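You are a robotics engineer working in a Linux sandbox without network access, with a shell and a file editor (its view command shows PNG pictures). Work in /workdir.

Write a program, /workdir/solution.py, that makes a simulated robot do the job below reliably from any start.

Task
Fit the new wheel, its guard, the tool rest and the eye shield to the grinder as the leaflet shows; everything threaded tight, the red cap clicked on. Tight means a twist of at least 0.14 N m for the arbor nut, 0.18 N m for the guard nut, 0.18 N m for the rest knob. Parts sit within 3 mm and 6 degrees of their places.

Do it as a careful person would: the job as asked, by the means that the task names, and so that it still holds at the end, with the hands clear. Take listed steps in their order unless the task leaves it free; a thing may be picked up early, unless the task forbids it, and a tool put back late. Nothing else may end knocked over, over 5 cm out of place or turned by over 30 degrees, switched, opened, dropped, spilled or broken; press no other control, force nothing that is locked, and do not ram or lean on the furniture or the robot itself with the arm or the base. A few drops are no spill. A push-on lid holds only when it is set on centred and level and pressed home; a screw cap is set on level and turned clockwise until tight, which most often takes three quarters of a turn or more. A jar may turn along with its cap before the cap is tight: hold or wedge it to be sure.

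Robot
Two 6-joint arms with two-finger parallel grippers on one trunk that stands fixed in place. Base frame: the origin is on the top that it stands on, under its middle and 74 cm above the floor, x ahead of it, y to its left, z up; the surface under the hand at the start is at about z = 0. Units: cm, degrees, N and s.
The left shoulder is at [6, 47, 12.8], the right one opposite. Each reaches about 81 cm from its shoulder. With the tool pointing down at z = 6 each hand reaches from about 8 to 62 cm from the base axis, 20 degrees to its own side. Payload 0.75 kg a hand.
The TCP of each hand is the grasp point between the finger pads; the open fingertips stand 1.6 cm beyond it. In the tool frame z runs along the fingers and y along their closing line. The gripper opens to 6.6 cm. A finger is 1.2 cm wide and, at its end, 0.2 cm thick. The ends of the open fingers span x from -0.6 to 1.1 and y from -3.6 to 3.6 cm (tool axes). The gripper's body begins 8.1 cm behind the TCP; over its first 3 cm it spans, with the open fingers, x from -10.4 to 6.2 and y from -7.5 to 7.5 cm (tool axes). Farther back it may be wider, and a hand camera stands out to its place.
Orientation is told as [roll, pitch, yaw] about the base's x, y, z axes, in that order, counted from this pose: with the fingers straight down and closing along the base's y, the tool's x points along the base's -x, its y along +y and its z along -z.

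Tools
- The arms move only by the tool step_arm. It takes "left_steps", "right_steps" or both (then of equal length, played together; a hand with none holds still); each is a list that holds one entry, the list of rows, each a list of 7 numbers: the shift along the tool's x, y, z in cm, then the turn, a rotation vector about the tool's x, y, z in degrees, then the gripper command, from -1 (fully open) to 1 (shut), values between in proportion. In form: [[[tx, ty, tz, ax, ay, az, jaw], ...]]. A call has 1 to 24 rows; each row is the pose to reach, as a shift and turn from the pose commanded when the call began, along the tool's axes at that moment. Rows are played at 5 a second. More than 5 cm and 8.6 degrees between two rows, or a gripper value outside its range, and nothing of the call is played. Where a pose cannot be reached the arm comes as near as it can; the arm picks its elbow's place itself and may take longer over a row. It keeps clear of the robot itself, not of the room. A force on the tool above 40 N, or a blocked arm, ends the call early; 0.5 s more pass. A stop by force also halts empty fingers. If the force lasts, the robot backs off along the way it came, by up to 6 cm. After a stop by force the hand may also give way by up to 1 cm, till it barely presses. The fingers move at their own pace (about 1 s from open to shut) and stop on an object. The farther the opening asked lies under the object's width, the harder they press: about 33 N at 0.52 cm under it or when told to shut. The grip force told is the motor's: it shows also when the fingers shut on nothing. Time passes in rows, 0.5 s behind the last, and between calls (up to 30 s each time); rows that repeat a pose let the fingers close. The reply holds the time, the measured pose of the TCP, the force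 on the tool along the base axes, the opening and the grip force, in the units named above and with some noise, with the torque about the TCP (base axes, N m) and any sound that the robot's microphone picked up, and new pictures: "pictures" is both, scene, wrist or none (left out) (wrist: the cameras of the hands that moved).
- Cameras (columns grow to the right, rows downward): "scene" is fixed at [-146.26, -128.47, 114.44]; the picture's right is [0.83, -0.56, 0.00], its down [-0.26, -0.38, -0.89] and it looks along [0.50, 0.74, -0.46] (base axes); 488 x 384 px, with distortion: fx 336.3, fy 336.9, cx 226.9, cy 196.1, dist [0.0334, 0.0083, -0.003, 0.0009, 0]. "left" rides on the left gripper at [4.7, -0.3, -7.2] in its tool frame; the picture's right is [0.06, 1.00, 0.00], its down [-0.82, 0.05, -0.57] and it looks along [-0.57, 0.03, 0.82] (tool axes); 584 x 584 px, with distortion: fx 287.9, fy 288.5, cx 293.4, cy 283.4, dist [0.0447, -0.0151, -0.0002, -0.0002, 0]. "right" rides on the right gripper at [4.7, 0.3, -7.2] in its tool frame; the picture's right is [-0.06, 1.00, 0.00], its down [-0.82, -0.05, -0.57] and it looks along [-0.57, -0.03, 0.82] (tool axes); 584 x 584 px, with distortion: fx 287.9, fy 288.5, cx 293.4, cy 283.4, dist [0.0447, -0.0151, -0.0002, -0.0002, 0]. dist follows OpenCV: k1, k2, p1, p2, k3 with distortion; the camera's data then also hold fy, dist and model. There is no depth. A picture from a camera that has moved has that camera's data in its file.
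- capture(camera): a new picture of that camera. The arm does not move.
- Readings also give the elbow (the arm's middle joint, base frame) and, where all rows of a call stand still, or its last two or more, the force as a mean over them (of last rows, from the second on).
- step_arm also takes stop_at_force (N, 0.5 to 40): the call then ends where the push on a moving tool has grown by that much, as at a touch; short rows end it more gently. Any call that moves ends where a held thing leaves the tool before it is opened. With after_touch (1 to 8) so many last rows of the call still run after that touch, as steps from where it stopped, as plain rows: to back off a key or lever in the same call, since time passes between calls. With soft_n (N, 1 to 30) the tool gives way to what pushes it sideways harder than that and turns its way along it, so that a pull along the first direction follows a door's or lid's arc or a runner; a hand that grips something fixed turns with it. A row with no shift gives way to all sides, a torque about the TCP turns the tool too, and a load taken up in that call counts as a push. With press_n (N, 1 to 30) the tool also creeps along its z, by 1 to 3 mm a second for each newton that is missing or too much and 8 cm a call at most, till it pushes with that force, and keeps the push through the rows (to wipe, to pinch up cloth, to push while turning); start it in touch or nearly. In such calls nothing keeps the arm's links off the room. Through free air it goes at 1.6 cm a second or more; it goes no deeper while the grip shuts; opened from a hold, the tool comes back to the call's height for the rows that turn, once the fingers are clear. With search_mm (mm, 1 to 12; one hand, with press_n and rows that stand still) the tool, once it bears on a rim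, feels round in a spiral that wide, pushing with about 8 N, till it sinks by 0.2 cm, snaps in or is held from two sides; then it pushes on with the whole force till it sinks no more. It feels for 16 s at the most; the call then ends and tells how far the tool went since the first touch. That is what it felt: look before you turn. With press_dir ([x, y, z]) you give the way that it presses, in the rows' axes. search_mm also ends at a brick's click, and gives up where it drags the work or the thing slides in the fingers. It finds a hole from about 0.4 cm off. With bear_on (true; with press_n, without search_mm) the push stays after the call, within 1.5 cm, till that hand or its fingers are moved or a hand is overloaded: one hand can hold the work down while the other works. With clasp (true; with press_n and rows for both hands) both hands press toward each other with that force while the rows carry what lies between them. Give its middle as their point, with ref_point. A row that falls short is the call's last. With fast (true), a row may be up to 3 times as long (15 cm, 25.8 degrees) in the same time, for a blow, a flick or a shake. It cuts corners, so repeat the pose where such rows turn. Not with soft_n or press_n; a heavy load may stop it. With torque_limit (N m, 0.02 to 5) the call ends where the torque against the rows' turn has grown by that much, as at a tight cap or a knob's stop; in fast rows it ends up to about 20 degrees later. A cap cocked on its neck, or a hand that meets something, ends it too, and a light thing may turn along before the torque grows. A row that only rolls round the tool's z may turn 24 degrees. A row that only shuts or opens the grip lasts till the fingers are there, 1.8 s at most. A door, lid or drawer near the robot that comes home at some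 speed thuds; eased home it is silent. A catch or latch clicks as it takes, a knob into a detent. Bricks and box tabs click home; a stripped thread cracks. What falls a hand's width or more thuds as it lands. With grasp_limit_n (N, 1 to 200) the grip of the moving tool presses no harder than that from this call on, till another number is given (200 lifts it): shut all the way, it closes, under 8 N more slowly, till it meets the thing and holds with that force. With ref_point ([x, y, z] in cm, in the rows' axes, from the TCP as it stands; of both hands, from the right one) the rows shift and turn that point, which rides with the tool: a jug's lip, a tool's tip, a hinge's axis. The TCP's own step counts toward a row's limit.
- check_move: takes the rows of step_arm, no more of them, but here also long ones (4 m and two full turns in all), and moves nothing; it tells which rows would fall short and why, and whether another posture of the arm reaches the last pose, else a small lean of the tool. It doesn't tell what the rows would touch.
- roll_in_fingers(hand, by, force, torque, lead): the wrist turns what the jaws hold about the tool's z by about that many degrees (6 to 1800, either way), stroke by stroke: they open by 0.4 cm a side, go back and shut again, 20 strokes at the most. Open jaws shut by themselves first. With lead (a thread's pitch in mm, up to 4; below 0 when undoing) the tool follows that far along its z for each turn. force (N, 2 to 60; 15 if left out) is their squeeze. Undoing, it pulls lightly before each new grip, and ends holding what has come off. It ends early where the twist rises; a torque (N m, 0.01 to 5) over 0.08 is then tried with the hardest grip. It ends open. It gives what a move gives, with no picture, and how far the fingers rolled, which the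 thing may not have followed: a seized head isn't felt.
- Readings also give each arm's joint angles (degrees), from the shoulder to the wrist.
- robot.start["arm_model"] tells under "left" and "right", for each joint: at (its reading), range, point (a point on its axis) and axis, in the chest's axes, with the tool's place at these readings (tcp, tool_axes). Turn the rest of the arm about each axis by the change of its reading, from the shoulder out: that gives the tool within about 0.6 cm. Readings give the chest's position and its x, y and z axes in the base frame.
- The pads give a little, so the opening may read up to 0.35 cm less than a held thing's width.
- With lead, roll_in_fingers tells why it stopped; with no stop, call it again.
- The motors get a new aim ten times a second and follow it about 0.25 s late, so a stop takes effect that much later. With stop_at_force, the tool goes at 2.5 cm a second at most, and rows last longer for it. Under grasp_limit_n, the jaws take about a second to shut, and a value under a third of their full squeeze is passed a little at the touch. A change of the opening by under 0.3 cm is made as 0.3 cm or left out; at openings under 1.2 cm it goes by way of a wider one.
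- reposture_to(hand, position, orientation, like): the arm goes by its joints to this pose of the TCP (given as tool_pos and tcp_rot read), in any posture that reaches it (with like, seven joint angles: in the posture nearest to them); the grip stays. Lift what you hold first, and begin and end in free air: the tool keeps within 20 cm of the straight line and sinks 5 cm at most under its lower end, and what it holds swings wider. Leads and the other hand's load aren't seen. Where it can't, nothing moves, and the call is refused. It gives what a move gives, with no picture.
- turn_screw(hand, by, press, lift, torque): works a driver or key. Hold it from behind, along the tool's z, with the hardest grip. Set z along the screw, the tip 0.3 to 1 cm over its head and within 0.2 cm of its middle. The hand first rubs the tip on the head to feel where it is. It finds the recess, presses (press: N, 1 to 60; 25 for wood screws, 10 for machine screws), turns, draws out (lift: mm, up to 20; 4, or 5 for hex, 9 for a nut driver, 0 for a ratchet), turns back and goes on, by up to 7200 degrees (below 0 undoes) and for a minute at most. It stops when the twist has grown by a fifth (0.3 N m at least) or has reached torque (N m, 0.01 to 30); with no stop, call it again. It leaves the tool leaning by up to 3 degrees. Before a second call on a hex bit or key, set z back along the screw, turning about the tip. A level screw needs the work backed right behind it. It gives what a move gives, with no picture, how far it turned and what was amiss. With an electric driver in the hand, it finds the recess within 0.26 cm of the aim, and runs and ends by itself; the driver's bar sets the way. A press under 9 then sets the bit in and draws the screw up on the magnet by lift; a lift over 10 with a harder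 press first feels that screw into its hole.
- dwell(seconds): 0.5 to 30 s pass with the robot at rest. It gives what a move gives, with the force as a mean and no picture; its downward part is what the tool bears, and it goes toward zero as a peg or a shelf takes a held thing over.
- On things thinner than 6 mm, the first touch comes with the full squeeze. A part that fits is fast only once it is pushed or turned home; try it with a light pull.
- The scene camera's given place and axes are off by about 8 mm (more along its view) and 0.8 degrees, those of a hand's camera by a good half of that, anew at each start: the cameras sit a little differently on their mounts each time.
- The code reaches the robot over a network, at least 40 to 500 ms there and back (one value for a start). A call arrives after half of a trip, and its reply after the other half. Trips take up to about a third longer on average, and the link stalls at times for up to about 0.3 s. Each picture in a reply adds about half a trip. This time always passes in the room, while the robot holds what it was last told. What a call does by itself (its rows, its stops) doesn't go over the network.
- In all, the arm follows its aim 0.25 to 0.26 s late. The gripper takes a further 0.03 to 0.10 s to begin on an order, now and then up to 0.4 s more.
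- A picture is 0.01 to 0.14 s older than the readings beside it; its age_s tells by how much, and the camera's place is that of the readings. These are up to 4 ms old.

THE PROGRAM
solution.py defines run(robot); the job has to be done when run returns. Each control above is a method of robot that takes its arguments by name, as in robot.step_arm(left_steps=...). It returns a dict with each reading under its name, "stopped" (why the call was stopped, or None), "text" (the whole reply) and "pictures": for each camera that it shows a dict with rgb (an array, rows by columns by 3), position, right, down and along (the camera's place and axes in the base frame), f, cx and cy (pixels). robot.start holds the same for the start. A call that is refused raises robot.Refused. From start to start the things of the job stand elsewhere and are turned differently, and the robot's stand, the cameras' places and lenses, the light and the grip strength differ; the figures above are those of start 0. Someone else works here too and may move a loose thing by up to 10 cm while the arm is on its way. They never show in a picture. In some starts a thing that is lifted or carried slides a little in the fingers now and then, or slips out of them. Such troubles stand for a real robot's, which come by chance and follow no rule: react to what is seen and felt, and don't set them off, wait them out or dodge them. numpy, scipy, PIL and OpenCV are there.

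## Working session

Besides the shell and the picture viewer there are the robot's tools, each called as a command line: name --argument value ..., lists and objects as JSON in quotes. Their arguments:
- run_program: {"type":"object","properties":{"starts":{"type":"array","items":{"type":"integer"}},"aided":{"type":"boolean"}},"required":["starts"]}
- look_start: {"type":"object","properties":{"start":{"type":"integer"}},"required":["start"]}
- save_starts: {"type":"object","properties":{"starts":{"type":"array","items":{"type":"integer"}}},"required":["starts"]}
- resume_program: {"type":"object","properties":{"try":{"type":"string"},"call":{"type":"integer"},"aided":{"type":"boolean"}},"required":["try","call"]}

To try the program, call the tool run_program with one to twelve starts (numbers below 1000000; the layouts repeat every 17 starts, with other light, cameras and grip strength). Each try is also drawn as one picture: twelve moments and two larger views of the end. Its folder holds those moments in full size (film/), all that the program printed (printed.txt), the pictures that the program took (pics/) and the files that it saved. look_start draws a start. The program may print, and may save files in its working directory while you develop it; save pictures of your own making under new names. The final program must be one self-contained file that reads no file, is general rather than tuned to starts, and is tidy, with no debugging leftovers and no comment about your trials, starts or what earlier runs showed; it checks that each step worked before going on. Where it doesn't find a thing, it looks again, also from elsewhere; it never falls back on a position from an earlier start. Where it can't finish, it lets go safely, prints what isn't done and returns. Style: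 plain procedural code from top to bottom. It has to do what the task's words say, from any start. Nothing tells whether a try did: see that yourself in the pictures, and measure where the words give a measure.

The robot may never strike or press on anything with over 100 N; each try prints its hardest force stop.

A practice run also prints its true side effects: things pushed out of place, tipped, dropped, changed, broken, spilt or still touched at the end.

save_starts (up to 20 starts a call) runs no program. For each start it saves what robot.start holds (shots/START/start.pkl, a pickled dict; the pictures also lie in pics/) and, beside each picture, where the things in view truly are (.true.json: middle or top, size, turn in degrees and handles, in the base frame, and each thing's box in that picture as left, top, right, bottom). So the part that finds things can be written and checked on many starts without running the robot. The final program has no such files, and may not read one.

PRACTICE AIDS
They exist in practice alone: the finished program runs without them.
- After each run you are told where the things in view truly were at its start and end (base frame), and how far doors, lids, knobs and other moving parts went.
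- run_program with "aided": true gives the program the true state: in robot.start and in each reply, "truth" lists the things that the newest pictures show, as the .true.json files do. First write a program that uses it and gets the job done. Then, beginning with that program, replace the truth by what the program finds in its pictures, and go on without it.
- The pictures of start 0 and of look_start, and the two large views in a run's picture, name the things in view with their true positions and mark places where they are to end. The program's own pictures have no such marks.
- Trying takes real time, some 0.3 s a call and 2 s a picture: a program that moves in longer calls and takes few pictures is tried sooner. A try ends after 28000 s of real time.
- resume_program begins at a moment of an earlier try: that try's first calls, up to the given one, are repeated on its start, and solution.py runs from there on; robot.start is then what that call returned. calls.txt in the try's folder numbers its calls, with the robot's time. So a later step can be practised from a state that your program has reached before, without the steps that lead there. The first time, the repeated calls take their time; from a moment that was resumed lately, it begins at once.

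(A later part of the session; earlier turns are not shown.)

```bash
cd /workdir; cat src/s9_handle.py src/t1_job.py
```

```text
# ----------------------------------------------------------------------------- picking up and putting down

def close_up(robot, hand, reply, part, pose, reach):
    """Fits the part in the hand's picture. Returns its pose and how well edges and colour agree."""
    view, others = look(robot, hand, reply), things(part)
    pose, agreement = fit_standing([view], part['kind'], pose, others, reach)
    share = tone_share([view], part['kind'], pose, others)
    say('  close', round(agreement, 2), round(share, 2), pp(pose), truth(part['kind'], pose[0]))  # DBG
    shots('pick', [view], None, (SHAPES[part['kind']], pose))  # DBG
    return pose, agreement * min(1., .5 + share / .3)


def grip(robot, hand, part, grasp, pose):
    """Brings the open fingers the last way round the part and shuts them. Returns whether they hold it."""
    arm, tool = arms[hand], compose(pose, grasp['pose'])
    glide(robot, hand, [backed(tool, .7)], .4)
    for _ in range(3):
        glide(robot, hand, [tool], .2, True)
        miss = tool_pose(hand)[0] - tool[0]
        say('  near', miss, forces(hand))  # DBG
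        if norm(miss[:2]) < .25 and miss[2] < .12:
            break
    play(robot, with_jaws(hand, 0.))
    hold = compose(invert(tool_pose(hand)), pose)
    if abs(arm['opening'] + .15 - grasp['width']) < .55:
        arm.update(part=part, grasp=grasp, hold=shifted(hold, (0., (invert(grasp['pose'])[0] - hold[0])[1], 0.)))
    return arm['part'] is not None


def pick_up(robot, move):
    """Looks at the part twice on the way to it, grips it and lifts it. Returns whether it is held."""
    hand, part, grasp, arm = move['hand'], move['part'], move['grasp'], arms[move['hand']]
    arm.update(asked=OPEN, trim=np.zeros(6))
    reply = travel(robot, hand, backed(compose(move['stand'], grasp['pose']), BACK_OFF), still=2, pictures='wrist')
    if not reply:
        return False
    start = tool_pose(hand)
    pose, score = close_up(robot, hand, reply, part, move['stand'], 1.2)
    there = score > (.2 if part.get('checked') else .36)
    if there:
        arm['asked'] = move['opening']
        reply = glide(robot, hand, [backed(compose(pose, grasp['pose']), 2.2)], .9, still=1, pictures='wrist')
        pose, second = close_up(robot, hand, reply, part, pose, .4)
        there = second > (.4 if part.get('checked') else .65) * score
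    scene['loose'] = [loose for loose in scene['loose'] if loose is not part]
    if there and grip(robot, hand, part, grasp, pose):
        glide(robot, hand, lift_path(tool_pose(hand), pose), .7)
    else:
        scene['lost'].append((part['kind'], pose[0]))
        play(robot, with_jaws(hand, move['opening'], commands_for(hand, line_of(hand, [start], 1.))))
    return arm['part'] is not None


def tool_for(hand, pose):
    return compose(pose, invert(arms[hand]['hold']))


def at_height(pose, height):
    return np.r_[pose[0][:2], height], pose[1]


def height_of(hand):
    return held_pose(hand)[0][2]


def let_go(robot, hand, gap=EASE, **options):
    """Opens the fingers a little and draws the hand back."""
    arm, lifted = arms[hand], shifted(tool_pose(hand), .7 * UP)
    arm['part'] = None
    away = commands_for(hand, line_of(hand, [lifted, backed(lifted, BACK_OFF - 1.)], .7), True)
    return play(robot, with_jaws(hand, min(OPEN, arm['grasp']['width'] + 2 * gap), away), **options)


def put_down(robot, hand, pose, grasp_at):
    """Sets the held part down on the table, with the tool at a pose in the part's frame. Returns whether it stands there."""
    arm, tool = arms[hand], compose(pose, grasp_at)
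    balls = np.vstack([part_balls(arm['part']['kind'], arm['hold']), hand_balls(arm['opening'])])
    tool = shifted(tool, (pose[0][2] - (tool[0] + balls[:, :3] @ tool[1].T)[:, 2].min()) * UP)
    if not travel(robot, hand, shifted(tool, 3. * UP)):
        return False
    glide(robot, hand, [shifted(tool, .8 * UP)], .5)
    for _ in range(3):
        if arm['part'] and tool_pose(hand)[0][2] > tool[0][2] + .05 and arm['force'][2] < 9.:
            glide(robot, hand, [shifted(tool, -.15 * UP)], .2, True)
    if not arm['part']:
        return False
    scene['loose'].append({'kind': arm['part']['kind'], 'pose': (np.r_[held_pose(hand)[0][:2], pose[0][2]], pose[1])})
    let_go(robot, hand)
    return True


def set_aside(robot, hand):
    """Puts the held part on some free place of the table, level if the hand can do that. Returns whether it stands there."""
    arm, kind = arms[hand], arms[hand]['part']['kind']
    park(robot, other(hand))
    for grasp in (dict(arm['grasp'], pose=invert(arm['hold'])), arm['grasp']):
        for spot in free_spots(kind, things()):
            for yaw in np.arange(0., 360., 30.) if 0 < LOOKS[kind][1] < 4 else (0.,):
                cost, stand, _ = picks(hand, kind, upright(*spot, yaw), [grasp], things())[0]
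                if cost < 3. and arm['part'] and put_down(robot, hand, stand, grasp['pose']):
                    return True
    return False


# ----------------------------------------------------------------------------- watching the work

SEEN = .36


def watch_pose(hand, target, worker_poses, part_thing):
    """Where the free hand sees best what the other one does at the target."""
    worker = other(hand)
    bodies = [arm_things(worker, inverse(worker, pose)) for pose in worker_poses]
    shape, (origin, axes) = part_thing
    rim = origin + shape['edges'][::len(shape['edges']) // 40, :3] @ axes.T
    points = np.vstack([rim[~hidden_by([part_thing], rim + (0, 0, .03), rim.mean(0) + 30 * UP)][:30], np.linspace(target - .6 * UP, target + UP, 12)])
    first_sight = (target - compose(worker_poses[0], camera_mount(worker, calibration[worker]))[0])[:2]
    options = [(cost / 3 + (distance / 18) ** 2 + 1.5 * math.cos(math.radians(azimuth - heading(first_sight))) ** 2 + abs(tilt - 30) / 30, pose, eye)
               for cost, azimuth, tilt, distance, pose, eye in viewpoints(hand, target, (18., 30., 42.), (15., 18., 22., 27., 34.))]
    best = math.inf, None
    for cost, pose, eye in sorted(options, key=lambda option: option[0]):
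        if cost < best[0]:
            hidden = behind_fingers({'tool': pose, 'pose': (eye, None), 'opening': OPEN}, points)
            cost += 3 * (hidden | hidden_by(bodies[0][:1] + assembly(), points + .04 * UP, eye)).mean()
            if cost < best[0] and clearance(hand_balls(OPEN, 3), [pose], things() + sum(bodies, []))[0] > 1.7:
                best = cost, pose
    return best[1]


def anchor(view, others):
    """Sets the view's pose right against the grinder and what is fitted to it."""
    top = shifted(scene['grinder'], 15. * UP)
    pose = search(sights_of([view], assembly(), others, 6.), top, step_grid((.3, .1), (.3, .1), (.3, .1)))
    view['pose'] = compose(compose(top, invert(pose)), view['pose'])
    pose, agreement, _ = refine(sights_of([view], assembly(), others), top, [.15, .15, .15, .25, .25, .25], (2.5, 1.5))
    view['pose'] = compose(compose(top, invert(pose)), view['pose'])
    view['tool'] = compose(view['pose'], invert(camera_mount(view['hand'], calibration[view['hand']])))
    return agreement


def work_views(robot, hand, reply, kind, pose):
    """The working hand's view and, if it watches, the other's; both set right against the grinder."""
    views = [look(robot, hand, reply)] + ([look(robot, other(hand))] if arms[other(hand)]['watching'] else [])
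    for view in views:
        anchor(view, [(SHAPES[kind], pose)] + arm_things(other(view['hand']))[:1])
    return views


def fit_at_grinder(views, kind, pose, guesses):
    """Fits a part at the grinder; each guess tells by which steps it may be off, the likeliest first.

    Returns its pose and how well its edges agree.
    """
    shape, bodies, found = SHAPES[kind], [arm_things(other(view['hand']))[:1] for view in views], []

    def sights(at):
        return [(view, *visible_edges(view, [(shape, at)], assembly() + body, 1.5, int(140 + 30 * shape['high'][0]))) for view, body in zip(views, bodies)]

    for rank, ways in enumerate(guesses):
        fit = home_in(sights(pose), pose, ways)
        for reaches in ((3., 2.), (2., 1.5)):
            fit, agreement, _ = refine(sights(fit), fit, ways, reaches, pose)
        found.append((agreement - .02 * rank, agreement, fit))
    say('   fits', [round(entry[1], 2) for entry in found])  # DBG
    return max(found, key=lambda entry: entry[0])[:0:-1]


def slide_ways(hand, size):
    """The steps by which the held part is likely to be off: a little every way, more where it can slide between the fingers."""
    (origin, _), (position, axes), turns = held_pose(hand), tool_pose(hand), LOOKS[arms[hand]['part']['kind']][1] > 0
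    pivot = np.r_[np.radians(np.cross(axes[:, 1], origin - position - axes @ FINGERTIP)), axes[:, 1]]
    slides = [np.r_[.2 * axes[:, 0], 0, 0, 0], np.r_[.15 * axes[:, 2], 0, 0, 0], 3. * pivot, np.r_[0, 0, 0, 2. * turns * UP]]
    return np.vstack([size * np.array(slides), np.diag([.1, .1, .1, .4, .4, 0.])[:5]])


def trim_arm(hand, view):
    """Takes up the arm's remaining error as a view that was set right against the grinder tells it."""
    arms[hand]['trim'][:3] += np.linalg.solve(jacobian(hand, joints(hand))[:3, :3], view['tool'][0] - tool_pose(hand)[0])


def measure_held(robot, hand, reply=None):
    """Corrects the part's hold by what the hands see. Returns how well its edges agree, and by how much the hold was off."""
    kind = arms[hand]['part']['kind']
    views = work_views(robot, hand, reply, kind, held_pose(hand))
    trim_arm(hand, views[0])
    pose, agreement = fit_at_grinder(views, kind, held_pose(hand), [slide_ways(hand, size) for size in (.15, 1., 2., 4.)])
    change = pose_error(pose, held_pose(hand))
    arms[hand]['hold'] = compose(invert(tool_pose(hand)), pose)
    say('measured', round(agreement, 2), change, pp(pose), truth(kind, pose[0]))  # DBG
    shots('aim', views, hand)  # DBG
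    return agreement, norm(change[:3]) + norm(change[3:]) / 12


def inspect(robot, hand, kind, pose, reply=None):
    """Looks for a part near a pose at the grinder. Returns its pose and how well its edges agree."""
    views, turns = work_views(robot, hand, reply, kind, pose), LOOKS[kind][1] > 0
    pose, agreement = fit_at_grinder(views, kind, pose, [size * np.diag([.03, .03, .15, .7, .7, 1. * turns]) for size in (1., 3., 7.)])
    shots('seen', views, None, (SHAPES[kind], pose))  # DBG
    return pose, agreement


# ----------------------------------------------------------------------------- setting a part on its pin

def bring(robot, hand, step, seat):
    """Carries the held part over its pin and sets the other hand to watch. Returns whether it is there."""
    kind, entry, watcher = step[0], step[3][0], other(hand)
    hover = at_height(seat, max(entry + 2.7, 19.8))
    if not travel(robot, hand, tool_for(hand, hover)) or not arms[hand]['part']:
        return False
    poses = [tool_for(hand, at_height(seat, height)) for height in (entry + .5, hover[0][2], seat[0][2])]
    watch = watch_pose(watcher, at_height(seat, entry)[0], poses + [backed(poses[-1], BACK_OFF)], (SHAPES[kind], at_height(seat, entry + .5)))
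    arms[watcher]['watching'] = watch is not None and travel(robot, watcher, watch) is not None
    return arms[hand]['part'] is not None


def badly_held(hand, step, seat):
    """Whether the part has slid so far in the fingers that it had better be gripped anew."""
    off = compose(arms[hand]['grasp']['pose'], arms[hand]['hold'])
    tools = [tool_for(hand, at_height(seat, height)) for height in (step[3][0] + 1.5, seat[0][2])]
    return lean_of(off) > 16. or norm(off[0]) > 1.3 or max(strain(hand, tool) for tool in tools) == math.inf


def aim(robot, hand, step, seat):
    """Holds the part over its pin till both cameras agree with where it is thought to be. Returns whether they do."""
    for _ in range(4):
        reply = glide(robot, hand, [tool_for(hand, at_height(seat, step[3][0] + 1.4))], .4, still=1, pictures='wrist')
        if not arms[hand]['part']:
            return False
        agreement, change = measure_held(robot, hand, reply)
        say('aim', pp(held_pose(hand), seat), forces(hand))  # DBG
        if badly_held(hand, step, seat):
            return False
        if change < .45 and agreement > SEEN:
            return True
    return False


def sink(robot, hand, seat, height, speed, radius, **options):
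    """Lowers the held part to a height while the wrist stirs it a little, so that its holes find their pins."""
    start = height_of(hand)
    count, path = int(np.clip((start - height) / speed + 1, 3, 22)), []
    for row in range(1, count + 1):
        q = inverse(hand, tool_for(hand, at_height(seat, start + (height - start) * row / count)))
        if q is not None:
            size, weight = radius * min(1., row / 5, count - row), np.array([50., 50., 7., 1.5, 1.5, 5.])
            stir = size * np.array([math.cos(.9 * row), math.sin(.9 * row), 0., 0., 0., 4. * math.sin(1.45 * row)])
            system = np.vstack([jacobian(hand, q) * weight[:, None], np.diag([8., 60., 20., 1., 1., 1.])])
            path.append(q + np.linalg.lstsq(system, np.r_[stir * weight, np.zeros(6)], rcond=None)[0])
    reply = play(robot, {hand: commands_for(hand, path or [joints(hand)], True)}, **options)
    say('  sink', round(height, 2), pp(held_pose(hand), seat), forces(hand))  # DBG
    return reply


def lowest_release(hand, step, seat):
    """How far down the fingers can follow the part and still open."""
    heights = seat[0][2] + np.arange(0., 1.25, .1)
    room = clearance(hand_balls(arms[hand]['grasp']['width'] + 2 * EASE), [tool_for(hand, at_height(seat, height)) for height in heights], things())
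    return heights[np.argmax(room > min(-.06, room.max() - .05))]


def highest_hole(kind, pose):
    return max((pose[0] + pose[1] @ (*hole, 0.))[2] for hole in HOLES.get(kind, [(0., 0.)]))


def lower(robot, hand, step, seat, radius):
    """Takes the part down its pin, checking at each narrow place that it has passed. Returns whether it has."""
    arm, kind, floor = arms[hand], step[0], lowest_release(hand, step, seat)
    say('  floor', floor - seat[0][2])  # DBG
    for gate in step[3]:
        if arm['part'] and height_of(hand) > gate + .7:
            sink(robot, hand, seat, gate + .45, .3, 0.)
        if arm['part']:
            reply = sink(robot, hand, seat, max(gate - .6, floor - .15), .05, radius, still=1, pictures='wrist')
        if arm['part'] and (gate == step[3][0] or LOOKS[kind][1] or height_of(hand) > gate - .4):
            measure_held(robot, hand, reply)
        if not arm['part'] or highest_hole(kind, held_pose(hand)) > max(gate - .22, min(floor + .15, gate - .1)):
            return False
    for _ in range(5):
        height = height_of(hand)
        if arm['part'] and height > floor + .08 and arm['force'][2] < 11.:
            sink(robot, hand, seat, max(height - 2.2, floor + .3) if height > floor + .7 else floor - .1, .22, .04)
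    return arm['part'] is not None


def arc(hand, centre, tool, angle, drop):
    """Joint angles, one a row, that turn the tool about an upright pin and lower it meanwhile."""
    shares = np.linspace(0., 1., math.ceil(abs(angle) / 7.4 + .01) + 1)[1:]
    path = [inverse(hand, about(centre, tool, share * angle, share * drop)) for share in shares]
    return [q for q in path if q is not None] or [joints(hand)]


def screw_down(robot, hand, step, seat):
    """Sets the held nut on its thread and turns it down, stroke by stroke, till it is tight. Returns whether it is."""
    arm, kind, level = arms[hand], step[0], step[3][0]
    (pitch, twist), opening = THREADS[kind], arm['grasp']['width'] + 2 * THREAD_GAP + .5 * (kind == 'knob')
    park(robot, other(hand))
    first, last = swing(hand, seat[0], tool_for(hand, seat), opening, things())
    say('swing', first, last)  # DBG
    tool = tool_for(hand, at_height(seat, height_of(hand)))
    play(robot, {hand: commands_for(hand, arc(hand, seat[0], tool, first, height_of(hand) - level - .6))})
    seat = seat[0], rot_z(first) @ seat[1]
    sink(robot, hand, seat, level - .3, .08, .08)
    limit = twist + .12
    for stroke in range(40):
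        if not arm['part']:
            return False
        drop = pitch * (first - last) / 360
        turn = arc(hand, seat[0], tool_for(hand, at_height(seat, level - .2 * (stroke < 2))), last - first, drop)
        reply = play(robot, with_jaws(hand, 0., commands_for(hand, turn, True)), torque_limit=limit)
        say(' turned', stroke, round(level, 2), pp(held_pose(hand), seat), forces(hand), truth(kind, seat[0]))  # DBG
        if reply['stopped'] and 'torque' in reply['stopped'] and stroke > 1:
            dump(f'tight{len(CALLS)}')
            if not ESCALATE or limit > .9:
                return True
            limit += .2
        level = max(seat[0][2], level - drop)
        tool = compose(at_height(seat, level), arm['grasp']['pose'])
        back = heading(tool[1][:, 1]) - heading(tool_pose(hand)[1][:, 1])
        back = (back + 30.) % 360. - 30.
        reply = play(robot, with_jaws(hand, opening, commands_for(hand, arc(hand, seat[0], about(seat[0], tool, -back), back, 0.))),
                     **({'still': 1, 'pictures': 'wrist'} if stroke % 4 == 1 else {}))
        say(' back', round(back), tool_pose(hand)[0] - tool[0], truth(kind, seat[0]))  # DBG
        if stroke % 4 == 1:
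            pose, agreement = inspect(robot, hand, kind, at_height(seat, level), reply)
            say(' nut', round(agreement, 2), pp(pose, seat), pose[0][2])  # DBG
            if agreement > SEEN:
                level = np.clip(pose[0][2], seat[0][2], step[3][0])
        hold = compose(invert(tool_pose(hand)), at_height(seat, level))
        arm['hold'] = shifted(hold, (0., (invert(arm['grasp']['pose'])[0] - hold[0])[1], 0.))
    return False


def press_home(robot, hand, step, seat):
    """Pushes the held cap onto the post till it clicks. Returns whether it has."""
    sink(robot, hand, seat, step[3][0] + .45, .3, 0.)
    for depth, radius in ((.45, .1), (.9, .05), (1.3, 0.), (1.7, 0.)):
        if arms[hand]['part']:
            reply = sink(robot, hand, seat, step[3][0] - depth, .06, radius)
            say('  cap', truth('cap'))  # DBG
            if 'click' in reply['text']:
                return True
    return arms[hand]['part'] is not None


# ----------------------------------------------------------------------------- the job

def is_seated(kind, pose, seat):
    off = pose_error(pose, seat)
    return norm(off[:2]) < .3 and highest_hole(kind, pose) < seat[0][2] + .25 and norm(off[3:5]) < 4.5


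def fit_held(robot, hand, step, seat):
    """Sets the held part on its pin, lets go and looks at it. Returns whether it sits in its place."""
    arm, kind, part = arms[hand], step[0], arms[hand]['part']
    for attempt in range(6):
        if not arm['part'] or not aim(robot, hand, step, seat):
            return False
        if kind in THREADS or kind == 'cap':
            down = (screw_down if kind in THREADS else press_home)(robot, hand, step, seat)
        else:
            down = lower(robot, hand, step, seat, .11 + .025 * attempt)
        say('down', down)  # DBG
        if arm['part'] and not down:
            continue
        slipped, grasp = arm['part'] is None, arm['grasp']
        turn = held_pose(hand)[1]
        reply = let_go(robot, hand, THREAD_GAP if kind in THREADS else EASE, still=2, pictures='wrist')
        pose, agreement = inspect(robot, hand, kind, (seat[0], rot_z(heading(turn[:, 0]))) if kind in THREADS else seat, reply)
        say('seen', round(agreement, 2), pp(pose, seat), truth(kind, seat[0]))  # DBG
        if slipped:
            scene['lost'].pop()
        if agreement > SEEN and is_seated(kind, pose, seat):
            scene['fitted'].append({'kind': kind, 'pose': (seat[0], pose[1]) if kind == 'knob' else seat})
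            return True
        if agreement < SEEN or norm((pose[0] - seat[0])[:2]) > .6:
            scene['lost'].append((kind, seat[0]))
            return False
        if kind in THREADS:
            return False
        glide(robot, hand, [backed(compose(pose, grasp['pose']), 2.2)], .7)
        grip(robot, hand, part, grasp, pose)
    return False


def do_step(robot, step):
    """Fetches a part and fits it, finding it again if it has moved or slipped. Returns whether it is fitted."""
    kind = step[0]
    for _ in range(7):
        while scene['lost']:
            search_near(robot, *scene['lost'].pop())
        if all(part['kind'] != kind for part in scene['loose']):
            return False
        move = plan_move(step)
        if move['cost'] == math.inf:
            say('no plan')  # DBG
            return False
        hand = move['hand']
        say('=====', kind, round(move['cost'], 2), hand, move['grasp']['tilt'], pp(move['stand']), move.get('staged', ''), round(time.time() - T0), round(time.process_time()))  # DBG
        park(robot, other(hand))
        if not pick_up(robot, move):
            continue
        say('picked', forces(hand), pp(arms[hand]['hold'], invert(move['grasp']['pose'])))  # DBG
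        seat = seat_of(step)[0], move['to'][1]
        if move.get('staged'):
            put_down(robot, hand, move['to'], invert(arms[hand]['hold']))
        elif bring(robot, hand, step, seat) and fit_held(robot, hand, step, seat):
            return True
        if arms[hand]['part'] and not set_aside(robot, hand) and arms[hand]['part']:
            return False
    return False
```

```bash
cd /workdir; cat src/s2a_solids.py src/s2b_hand.py src/s2c_models.py src/s3_cam.py src/s3b_fit.py
```

```text
# ----------------------------------------------------------------------------- solids
# A model is a set of upright prisms with points along their edges. A thing is a pair (model, pose).

EDGE_STEP, FIELD_STEP, FIELD_REACH = .1, .08, 4.


def circle(radius, x=0., y=0., first=0., last=360.):
    sides = 20 if radius < .7 else 32 if radius < 3 else 64
    angles = np.radians(np.linspace(first, last, math.ceil(sides * abs(last - first) / 360) + 1))
    return np.c_[x + radius * np.cos(angles), y + radius * np.sin(angles)][:-1 if last - first == 360 else None]


def rectangle(x0, x1, y0, y1):
    return np.array([[x0, y0], [x1, y0], [x1, y1], [x0, y1]], float)


def turned(outline, angle):
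    return np.asarray(outline, float) @ rot_z(angle)[:2, :2].T


def lug(angle, root, root_width, tip, tip_radius):
    """An arm that runs outward at an angle and ends in a round tip."""
    return turned(np.vstack([[root, -root_width / 2], circle(tip_radius, tip, 0., -90., 90.), [root, root_width / 2]]), angle)


def prism(outline, bottom, top, *holes, seen=True):
    """Unseen prisms hide things and get in the way, but their edges are not looked for."""
    loops = [np.asarray(loop, float) for loop in (outline,) + holes]
    loops = [loop if (cv2.contourArea(loop.astype(np.float32), True) > 0) == (i == 0) else loop[::-1] for i, loop in enumerate(loops)]
    return {'loops': loops, 'start': np.vstack(loops), 'end': np.vstack([np.roll(loop, -1, 0) for loop in loops]),
            'low': np.r_[loops[0].min(0), bottom], 'high': np.r_[loops[0].max(0), top], 'seen': seen}


def ring(outer, inner, bottom, top):
    return prism(circle(outer / 2), bottom, top, circle(inner / 2))


def cuts_prism(solid, points, ends):
    """Which of the lines from points to ends pass through the prism."""
    way = ends - points
    rise = np.where(np.abs(way[:, 2]) < 1e-6, 1e-6, way[:, 2])
    at_bottom, at_top = np.clip((solid['low'][2] - points[:, 2]) / rise, 0, 1), np.clip((solid['high'][2] - points[:, 2]) / rise, 0, 1)
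    a, b = points[:, :2] + at_bottom[:, None] * way[:, :2], points[:, :2] + at_top[:, None] * way[:, :2]
    cut = (at_bottom != at_top) & (np.maximum(a, b) > solid['low'][:2]).all(1) & (np.minimum(a, b) < solid['high'][:2]).all(1)
    if cut.any():
        a, u = a[cut], (b - a)[cut] + (1e-6, 1.3e-6)
        across = np.c_[-u[:, 1], u[:, 0]]
        own = (across * a).sum(1)[:, None]
        side_start, side_end = across @ solid['start'].T - own, across @ solid['end'].T - own
        line, edge = np.nonzero((side_start > 0) != (side_end > 0))
        share = side_start[line, edge] / (side_start[line, edge] - side_end[line, edge])
        crossing = solid['start'][edge] + share[:, None] * (solid['end'] - solid['start'])[edge]
        along = ((crossing - a[line]) * u[line]).sum(1) / (u[line] ** 2).sum(1)
        cut[cut] = (np.bincount(line, (along > 0) & (along < 1), len(a)) > 0) | (np.bincount(line, along > 0, len(a)) % 2 == 1)
    return cut


def prism_edges(solid):
    """Rows of point, tangent, the normals of the two faces that meet there, and whether they meet smoothly."""
    rows, bottom, top = [], solid['low'][2], solid['high'][2]
    heights = np.linspace(bottom, top, 2 * max(1, round((top - bottom) / EDGE_STEP + .01)) + 1)[1::2]
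    for loop in solid['loops']:
        sides = np.c_[np.roll(loop, -1, 0) - loop, np.zeros(len(loop))]
        lengths = np.linalg.norm(sides, axis=1)
        tangents = sides / lengths[:, None]
        normals = np.cross(tangents, UP)
        run = np.r_[0, np.cumsum(lengths)]
        spots = np.linspace(0, run[-1], 2 * max(12, round(run[-1] / EDGE_STEP + .01)) + 1)[1::2] - 1e-3
        side = np.searchsorted(run, spots) - 1
        flat = loop[side] + tangents[side, :2] * (spots - run[side])[:, None]
        for height, face in ((bottom, -UP), (top, UP)):
            rows.append(np.c_[flat, np.full(len(flat), height), tangents[side], normals[side], np.tile(face, (len(flat), 1)), np.zeros(len(flat))])
        for corner, normal, before in zip(loop, normals, np.roll(normals, 1, 0)):
            rows.append(np.c_[np.tile(corner, (len(heights), 1)), heights, np.tile(np.r_[UP, normal, before, normal @ before > .85], (len(heights), 1))])
    return np.vstack(rows)


def model(*solids):
    edges = [np.zeros((0, 13))]
    for solid in solids:
        if solid['seen']:
            rows = prism_edges(solid)
            beside = rows[:, :3] + .02 * (rows[:, 6:9] + rows[:, 9:12] * (1, 1, -1))
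            edges.append(rows[~np.any([cuts_prism(other, beside, beside + 1e-4) for other in solids], 0)])
    return {'solids': solids, 'edges': np.vstack(edges),
            'low': np.min([solid['low'] for solid in solids], 0), 'high': np.max([solid['high'] for solid in solids], 0)}


def hidden_by(things, points, eye):
    hidden = np.zeros(len(points), bool)
    for shape, (origin, axes) in things:
        local, local_eye = (points - origin) @ axes, (eye - origin) @ axes
        if len(local) and (np.maximum(local.max(0), local_eye) > shape['low']).all() and (np.minimum(local.min(0), local_eye) < shape['high']).all():
            for solid in shape['solids']:
                hidden |= cuts_prism(solid, local, local_eye)
    return hidden


def outline_field(solid):
    """Signed level distance from the prism's outline, on a grid around it."""
    if 'field' not in solid:
        corner = solid['low'][:2] - FIELD_REACH
        inside = np.zeros(np.ceil((solid['high'][:2] + FIELD_REACH - corner) / FIELD_STEP).astype(int)[::-1] + 2, np.uint8)
        cv2.fillPoly(inside, [np.round((loop - corner) / FIELD_STEP * 16).astype(np.int32) for loop in solid['loops']], 1, shift=4)
        solid['field'] = (cv2.distanceTransform(1 - inside, cv2.DIST_L2, 5) - cv2.distanceTransform(inside, cv2.DIST_L2, 5)) * np.float32(FIELD_STEP)
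    return solid['field']


def distance_to(things, points):
    """Distance of each point from the nearest of the things, up to FIELD_REACH."""
    flat = np.asarray(points, np.float32).reshape(-1, 3)
    x, y, z = flat.T.copy()
    nearest = np.full(len(flat), FIELD_REACH, np.float32)
    for shape, (origin, axes) in things:
        middle, half = origin + axes @ (shape['low'] + shape['high']) / 2, np.abs(axes) @ ((shape['high'] - shape['low']) / 2 + FIELD_REACH)
        middle, half = middle.astype(np.float32), half.astype(np.float32)
        near = np.flatnonzero((np.abs(z - middle[2]) < half[2]) & (np.abs(y - middle[1]) < half[1]) & (np.abs(x - middle[0]) < half[0]))
        local = (flat[near] - origin) @ axes
        for solid in shape['solids'] if len(near) else ():
            close = np.flatnonzero(((local > solid['low'] - FIELD_REACH) & (local < solid['high'] + FIELD_REACH)).all(1))
            cell = ((local[close, :2] - solid['low'][:2] + FIELD_REACH) / FIELD_STEP + .5).astype(int)
            level = outline_field(solid)[cell[:, 1], cell[:, 0]]
            vertical = np.maximum(solid['low'][2] - local[close, 2], local[close, 2] - solid['high'][2])
            distance = np.hypot(np.maximum(level, 0), np.maximum(vertical, 0)) + np.minimum(np.maximum(level, vertical), 0)
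            nearest[near[close]] = np.minimum(nearest[near[close]], distance)
    return nearest.reshape(np.shape(points)[:-1])


# ----------------------------------------------------------------------------- shape of the hand

# Sections of a finger along the tool's z: z, far x, near x, inner y, outer y (from half the opening).
FINGER = np.array([[1.56, -.14, .9, 0., .02], [.5, -.52, 1.14, .1, .41], [-.6, -.91, 1.36, .21, .89], [-1.8, -1.33, 1.6, .33, 1.42],
                   [-3., -1.75, 1.84, .44, 1.95], [-4.2, -2.18, 2.16, .56, 2.31], [-5.4, -2.6, 2.55, .68, 2.7], [-8.1, -2., 2., .8, 2.75]])
FINGER_CORNERS = np.array([[[x, y, z] for x, y in ((far, inner), (near, inner), (near, outer), (far, outer))] for z, far, near, inner, outer in FINGER])
FINGER_FACES = np.unique(ConvexHull(FINGER_CORNERS.reshape(-1, 3)).equations.round(4), axis=0)
FINGERTIP = np.array([.38, 0., 1.56])


def behind_fingers(view, points, margin=.1):
    """Which points the view's own fingers hide."""
    origin, axes = view['tool']
    hidden = np.zeros(len(points), bool)
    for side in (-1, 1):
        ends = (np.vstack([points, view['pose'][0]]) - origin) @ axes * (1, side, 1) - (0, view['opening'] / 2, 0)
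        outside = ends @ FINGER_FACES[:, :3].T + FINGER_FACES[:, 3] - margin
        start, change = outside[:-1], outside[-1] - outside[:-1] + 1e-9
        enters, leaves = np.where(change < 0, -start / change, 0).max(1), np.where(change > 0, -start / change, 1).min(1)
        hidden |= np.maximum(enters, 0) < np.minimum(leaves, 1)
    return hidden


# ----------------------------------------------------------------------------- shapes of the grinder and its parts
# The grinder's frame lies on the table under the shaft. A part's frame lies at the foot of its main hole,
# turned as the part sits on the grinder.

PLATE, STUD_TIP, SHAFT_TIP, POST_TIP = 12.6, 18.4, 18., 19.05
STUD_ANGLES = (0., 115., -115.)
STUDS = [tuple(turned((8.1, 0.), angle)) for angle in STUD_ANGLES]
POST, REST_SCREW, REST_PIN = (-7.8, 6.25), (-9.4, -5.4), (-9.4, -3.)


def square(half, x=0., y=0.):
    return rectangle(x - half, x + half, y - half, y + half)


def pin(radius, at, bottom, top):
    return prism(circle(radius, *at), bottom, top - .13), prism(circle(radius - .11, *at), top - .03, top)


def grinder_model():
    rest_arm = np.vstack([(-3.5, .99), circle(.5, -10.3, -1.66, 107., 180.), circle(.5, -10.3, -6.45, 180., 270.), (-8.38, -6.95), (-2.5, -3.66)])
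    solids = [prism(circle(5.), 10.55, PLATE, circle(1.82)), prism(circle(4.9), 10.55, 12., seen=False),
              prism(lug(141.3, 3., 3.39, 10., 1.), 11.77, PLATE), prism(rest_arm, 11.77, PLATE),
              prism(square(.4, *POST), PLATE, 18.2), *pin(.27, POST, 18.2, POST_TIP),
              *pin(.3, REST_SCREW, PLATE, 14.1), *pin(.3, REST_PIN, PLATE, 13.5),
              prism(circle(.75), 12., 13.8), *pin(.6, (0., 0.), 13.8, SHAFT_TIP),
              prism(rectangle(-5.1, 5.1, -8.8, -7.85), 1.5, 11.15), prism(rectangle(-4.4, 3.2, -8., -3.), 4.8, 10., seen=False),
              prism(circle(4.7), 4.8, 10.55, seen=False), prism(rectangle(-6., 6., -5., 6.1), 1.5, 4.8), prism(rectangle(-6.8, 6.8, -9.2, 7.1), 0., 1.5)]
    for angle, stud in zip(STUD_ANGLES, STUDS):
        solids += [prism(lug(angle, 3., 3.29, 8.1, 1.), 11.77, PLATE), *pin(.3, stud, PLATE, STUD_TIP)]
    return model(*solids)


def guard_plate(bottom, top, *holes):
    disc = np.vstack([circle(7.1, 0., 0., -140., 130.), circle(3.6, 0., 0., 130., 220.)])
    return [prism(disc, bottom, top, *holes)] + [prism(lug(angle, 6., 2.75, 8.1, 1.09), bottom, top, circle(.38, *stud))
                                                 for angle, stud in zip(STUD_ANGLES, STUDS)]


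def knob_outline():
    angles = np.radians(np.arange(32) * 11.25)
    return np.c_[np.cos(angles), np.sin(angles)] * (1.36 + .15 * np.cos(4 * angles))[:, None]


GRINDER = grinder_model()
SHAPES = {
    'grinder': GRINDER,
    'leaflet': model(prism(rectangle(0., 6., -21.1, 21.1), 0., .7)),
    'bearing': model(ring(3.5, 1.58, 0., 1.1), ring(3.05, 2.07, 1.1, 1.11)),
    'guard back': model(*guard_plate(0., .3, circle(1.93)), ring(4.75, 3.87, .3, 1.3)),
    'collar': model(ring(2.5, 1.73, 0., 1.)),
    'flange': model(ring(4.4, 1.36, 0., .6), ring(1.5, 1.36, .6, .8), prism(circle(1.1), .6, .8, circle(.72), seen=False)),
    'bush': model(ring(2.5, 1.32, 0., 1.38), ring(2.23, 1.52, 1.58, 1.6)),
    'wheel': model(ring(12.5, 2.58, 0., 1.6), ring(6.3, 2.58, 1.6, 1.61)),
    'arbor nut': model(ring(2.92, 1.3, 0., 1.2)),
    'sleeve': model(ring(1.3, .7, 0., 4.5)),
    'hood': model(*guard_plate(4.5, 4.8), prism(circle(2.2), 4.8, 6.1),
                  prism(np.vstack([circle(7.1, 0., 0., -140., 130.), circle(6.85, 0., 0., 130., -140.)]), 0., 4.5)),
    'guard nut': model(ring(2.58, .63, .75, 1.6), ring(1.3, .63, 0., .75)),
    'tool rest': model(prism(rectangle(-1.4, 1.4, -1.5, 3.75), 0., .7, circle(.36), circle(.36, 0., 2.4)),
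                       prism(rectangle(-1.4, 2.87, 3.75, 4.22), .1, 5.2)),
    'knob': model(prism(knob_outline(), 1.5, 2.5), prism(circle(.88), 0., 1.5)),
    'spark guard': model(prism([(-1.1, 1.1), (-1.1, -1.), (2.2, -2.55), (2.55, -2.2), (1., 1.1)], 0., .8, square(.45)),
                         prism(turned(rectangle(1.45, 3.45, -.14, .14), -45.), .8, 4.2)),
    'eye shield': model(prism(square(.85), 0., 4.8, square(.45)), prism(turned(rectangle(1.04, 7.07, -.15, .15), -140.), .3, 4.8)),
    'cap': model(prism(circle(.85), 0., 1.4)),
    'block': model(prism(circle(3.6), 0., 3.)),
    'peg board': model(prism(rectangle(-1.8, 1.8, -6., 6.), 0., 1.2), *[prism(circle(.24, 0., y), 1.2, 2.8) for y in (-4.2, 0., 4.2)]),
}
LEAFLET = model(prism(rectangle(0., 30.2, -21.1, 21.1), -.1, 0.), prism(rectangle(0., 30.2, -21.1, 21.1), -9., -.2, seen=False))
LEAFLET_FOOT = model(prism(rectangle(0., 20., -21.1, 21.1), 0., .6, seen=False))
LEAFLET_LEAN = np.array([0., 0., .5]), rot_y(-60.2)
ARM_FOOT = model(prism(turned(circle(11.4)[::8], 22.5), 0., 2.2, seen=False), prism(circle(7.), 2.2, 17., seen=False),
                 prism(rectangle(-19., 0., -6., 6.), 0., 8., seen=False))
ROBOT = [(model(prism(circle(5.2), 0., 60., seen=False)), upright(0., 0.)), (ARM_FOOT, upright(5.6, 47.)), (ARM_FOOT, upright(5.6, -47.))]
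# ----------------------------------------------------------------------------- pictures

def make_view(hand, q, opening, picture):
    """A hand camera's picture with its lens, the arm's state and the camera's true pose."""
    view = {'hand': hand, 'q': q, 'opening': opening, 'rgb': np.asarray(picture['rgb'], np.uint8),
            'focal': np.array([picture['f'], picture.get('fy', picture['f'])], float),
            'centre': np.array([picture['cx'], picture['cy']], float),
            'dist': np.array(picture.get('dist', np.zeros(5)), float)}
    pose_view(view)
    return view


def pose_view(view):
    view['tool'] = true_tool(view['hand'], view['q'])
    view['pose'] = true_camera(view['hand'], view['q'])


def to_pixels(view, local):
    """Pixels of points given in the camera's frame; points behind it land far outside the picture."""
    depth = np.maximum(local[..., 2], .3)
    x, y = np.clip(local[..., 0] / depth, -1.6, 1.6), np.clip(local[..., 1] / depth, -1.6, 1.6)
    k1, k2, p1, p2, k3 = view['dist']
    r2 = np.minimum(x * x + y * y, 2.3)
    gain = 1 + r2 * (k1 + r2 * (k2 + r2 * k3))
    pixels = np.stack([x * gain + 2 * p1 * x * y + p2 * (r2 + 2 * x * x), y * gain + p1 * (r2 + 2 * y * y) + 2 * p2 * x * y], -1)
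    return np.where(local[..., 2:] > .3, pixels * view['focal'] + view['centre'], -999.)


def project(view, points):
    return to_pixels(view, (np.asarray(points, float) - view['pose'][0]) @ view['pose'][1])


def local_rays(view, pixels):
    lens = np.array([[view['focal'][0], 0, view['centre'][0]], [0, view['focal'][1], view['centre'][1]], [0, 0, 1.]])
    flat = cv2.undistortPoints(np.asarray(pixels, float).reshape(-1, 1, 2), lens, view['dist']).reshape(-1, 2)
    return np.c_[flat, np.ones(len(flat))]


def hit_level(camera, rays, height):
    """Where rays of a camera, given in its own frame, meet a level plane."""
    rays = rays @ camera[1].T
    return camera[0] + rays * ((height - camera[0][2]) / np.minimum(rays[:, 2], -1e-3))[:, None]


def in_picture(view, pixels, margin=4):
    rows, columns = view['rgb'].shape[:2]
    return ((pixels[..., 0] > margin) & (pixels[..., 0] < columns - 1 - margin)
            & (pixels[..., 1] > margin) & (pixels[..., 1] < rows - 1 - margin))


def sample(image, pixels, mode=cv2.INTER_LINEAR):
    """Values of an image at a two-dimensional array of pixels."""
    return cv2.remap(image, np.ascontiguousarray(pixels, np.float32), None, mode, borderMode=cv2.BORDER_CONSTANT)


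def level_grid(low, high, step, height):
    x, y = np.meshgrid(np.arange(low[0], high[0], step, dtype=np.float32), np.arange(low[1], high[1], step, dtype=np.float32))
    return np.dstack([x, y, np.full_like(x, height)])




# ----------------------------------------------------------------------------- fitting models to edges

# Weighs a change of colour more than one of brightness.
COLOUR_WEIGHTS = np.float32(np.eye(3) * 3 - 2 / 3) / np.float32(math.sqrt(3))


def visible_edges(view, things, others=(), spacing=3., most=2000):
    """Points and tangents of the things' edges that the view should show, some pixels apart."""
    eye, found = view['pose'][0], []
    for shape, (origin, axes) in things:
        edges = shape['edges']
        sight = (eye - origin) @ axes - edges[:, :3]
        first, second = (sight * edges[:, 6:9]).sum(1) > 0, (sight * edges[:, 9:12]).sum(1) > 0
        edges = edges[np.where(edges[:, 12] > 0, first != second, first | second)]
        points, tangents = origin + edges[:, :3] @ axes.T, edges[:, 3:6] @ axes.T
        pixels = project(view, points)
        length = np.linalg.norm(project(view, points + EDGE_STEP * tangents) - pixels, axis=1) * in_picture(view, pixels)
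        keep = np.diff(np.floor(np.cumsum(np.minimum(length, spacing)) / spacing), prepend=0) > 0
        lift = .025 * (edges[keep, 6:9] + edges[keep, 9:12] * (1, 1, 0) + (0, 0, .5)) @ axes.T
        found.append(np.c_[points[keep], tangents[keep], points[keep] + lift])
    found = np.vstack(found)
    found = found[np.linspace(0, len(found) - 1, min(most, len(found))).astype(int)]
    found = found[~behind_fingers(view, found[:, :3])]
    found = found[~hidden_by(list(things) + list(others), found[:, 6:], eye)]
    return found[:, :3], found[:, 3:6]


def edge_normals(view, points, tangents):
    pixels = project(view, points)
    along = project(view, points + .02 * tangents) - pixels
    return pixels, along[:, ::-1] * (1, -1) / (np.linalg.norm(along, axis=1)[:, None] + 1e-9)


def plainness(strength):
    """From the square of a relative change in colour, how plain an edge is, from 0 to 1."""
    return strength / (strength + .11 ** 2)


def edge_peaks(view, pixels, normals, reach):
    """For each point, the three plainest edges across it: their offsets in pixels and their weights."""
    steps = np.arange(-reach - 1.5, reach + 1.6, .5)
    lines = pixels[:, None] + steps[None, :, None] * normals[:, None]
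    beside = normals[:, None, ::-1] * (1, -1)
    colours = sum(sample(view['rgb'], lines + shift * beside).astype(np.float32) for shift in (-1.6, -.55, .55, 1.6)) / 4
    change = (colours[:, 4:] - colours[:, :-4]) @ COLOUR_WEIGHTS
    size = np.sqrt(np.einsum('ijk,ijk->ij', change, change))
    weight = plainness((size / ((colours[:, 4:] + colours[:, :-4]) @ np.full(3, 1 / 6) + 14)) ** 2) * in_picture(view, lines[:, 2:-2], 2)
    before, here, after = size[:, :-2], size[:, 1:-1], size[:, 2:]
    weight = weight[:, 1:-1] * ((here > before) & (here >= after))
    offset = steps[3:-3] + .25 * np.clip((before - after) / np.minimum(before - 2 * here + after, -1e-6), -1, 1)
    best = np.argsort(-weight * np.exp(-(offset / reach) ** 2), axis=1)[:, :3]
    return np.take_along_axis(offset, best, 1), np.take_along_axis(weight, best, 1)


def moved(pose, step):
    """The pose shifted and turned about its own origin."""
    return pose[0] + step[:3], rot_vec(step[3:]) @ pose[1]


def pixel_slopes(view, points, centre):
    """How the points' pixels move for each of the six steps of a body that turns about centre."""
    pixels = project(view, points)
    shift = np.stack([project(view, points + .01 * unit) - pixels for unit in np.eye(3)], -1) / .01
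    return np.concatenate([shift, np.radians(np.cross((points - centre)[:, None], shift))], -1)


def refine(sights, pose, spread, reaches=(4., 2.5, 1.5), prior=None):
    """Pulls a body onto the edges in its pictures.

    sights holds (view, points, tangents) for the body at pose; spread tells how unsure each of its six
    steps from prior is (or, as rows, by which steps it is likely to be off). Returns the pose, how well the edges agree (0 to 1), and the steps' covariance.
    """
    sights = [(view, (points - pose[0]) @ pose[1], tangents @ pose[1]) for view, points, tangents in sights if len(points)]
    ways = np.diag(spread) if np.ndim(spread) == 1 else spread
    prior, stiffness = prior or pose, np.linalg.inv(ways.T @ ways + 1e-8 * np.eye(6))
    if not sights:
        return pose, 0., np.linalg.inv(stiffness)
    for reach in reaches:
        parts = []
        for view, points, tangents in sights:
            points = pose[0] + points @ pose[1].T
            pixels, normals = edge_normals(view, points, tangents @ pose[1].T)
            parts.append((np.einsum('ni,nik->nk', normals, pixel_slopes(view, points, pose[0])), *edge_peaks(view, pixels, normals, reach + 1)))
        slopes, offsets, weights = [np.vstack(column) for column in zip(*parts)]
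        step, so_far = np.zeros(6), pose_error(pose, prior)
        for blur in np.maximum(np.array([.6, .6, .45, .45, .35, .35]) * reach, .6):
            miss = offsets - (slopes @ step)[:, None]
            share = weights * np.exp(-.5 * (miss / blur) ** 2)
            agreement = (weights * np.exp(-.5 * (miss / .9) ** 2)).max(1).mean()
            share /= share.sum(1, keepdims=True) + .25
            normal = slopes.T @ (slopes * share.sum(1)[:, None]) / (2 * blur) ** 2 + stiffness
            step = step + np.linalg.solve(normal, slopes.T @ (share * miss).sum(1) / (2 * blur) ** 2 - stiffness @ (so_far + step))
        pose = moved(pose, step)
    return pose, float(agreement), np.linalg.inv(normal)


def edge_maps(view, low, high, blur):
    """Plainness of edges in eight directions, for a window of the picture."""
    window = cv2.GaussianBlur(view['rgb'][low[1]:high[1], low[0]:high[0]].astype(np.float32), (0, 0), .8)
    across, down = [cv2.transform(cv2.Sobel(window, -1, *order, scale=.3), COLOUR_WEIGHTS) for order in ((1, 0), (0, 1))]
    total = np.ones((1, 3), np.float32)
    level = (cv2.transform(window, total) / 3 + 14) ** 2
    xx, xy, yy = [cv2.transform(a * b, total) / level for a, b in ((across, across), (across, down), (down, down))]
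    maps = [plainness(xx * math.cos(a) ** 2 + xy * math.sin(2 * a) + yy * math.sin(a) ** 2) for a in np.arange(8) * math.pi / 8]
    maps = [np.maximum(maps[k] - .7 * maps[(k + 4) % 8], 0) for k in range(8)]
    return np.stack([cv2.GaussianBlur(layer, (0, 0), blur) for layer in maps])


def edge_scores(sights, pose, steps, blur):
    """Scores many small steps of a body by the edges under its outline."""
    total, count = np.zeros(len(steps)), 0
    for view, points, tangents in sights:
        if len(points) < 4:
            continue
        pixels, normals = edge_normals(view, points, tangents)
        layer = np.round(np.arctan2(normals[:, 1], normals[:, 0]) * 8 / math.pi).astype(int) % 8
        spots = (pixel_slopes(view, points, pose[0]).astype(np.float32) @ steps.T.astype(np.float32) + pixels[..., None].astype(np.float32) + .5).astype(np.int32)
        columns, rows = np.clip(spots[:, 0], 0, view['rgb'].shape[1] - 1), np.clip(spots[:, 1], 0, view['rgb'].shape[0] - 1)
        low = max(columns.min() - 4, 0), max(rows.min() - 4, 0)
        maps = edge_maps(view, low, (columns.max() + 5, rows.max() + 5), blur)
        total += maps[layer[:, None], rows - low[1], columns - low[0]].sum(0)
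        count += len(points)
    return total / max(count, 1)


def search(sights, pose, steps, blur=1.):
    return moved(pose, steps[edge_scores(sights, pose, steps, blur).argmax()])


def home_in(sights, pose, ways):
    """Searches at random, from coarse to fine; the rows of ways are the steps by which the body is likely to be off."""
    chance, best = np.random.default_rng(0), np.zeros((1, len(ways)))
    for blur, width in ((2.5, 1.), (1.8, .4), (1.3, .2), (1., .09)):
        draws = np.repeat(best, 2500 // len(best), 0)
        draws = np.vstack([best, draws + width * chance.normal(size=draws.shape)])
        scores = edge_scores(sights, pose, draws @ ways, blur)
        best = draws[np.argsort(.004 * (draws ** 2).sum(1) - scores / (scores.max() + 1e-9))[:25]]
    return moved(pose, best[0] @ ways)


def step_grid(*axes):
    """All combinations of steps; each axis is (reach, step), or None where the body does not move."""
    values = [np.arange(-round(a[0] / a[1]), round(a[0] / a[1]) + 1) * a[1] if a else [0.] for a in axes + (None,) * (6 - len(axes))]
    grid = np.stack(np.meshgrid(*values), -1).reshape(-1, 6)
    return grid[np.argsort(np.abs(grid).sum(1), kind='stable')]


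def sights_of(views, things, others=(), spacing=3.):
    return [(view, *visible_edges(view, things, others, spacing)) for view in views]
```

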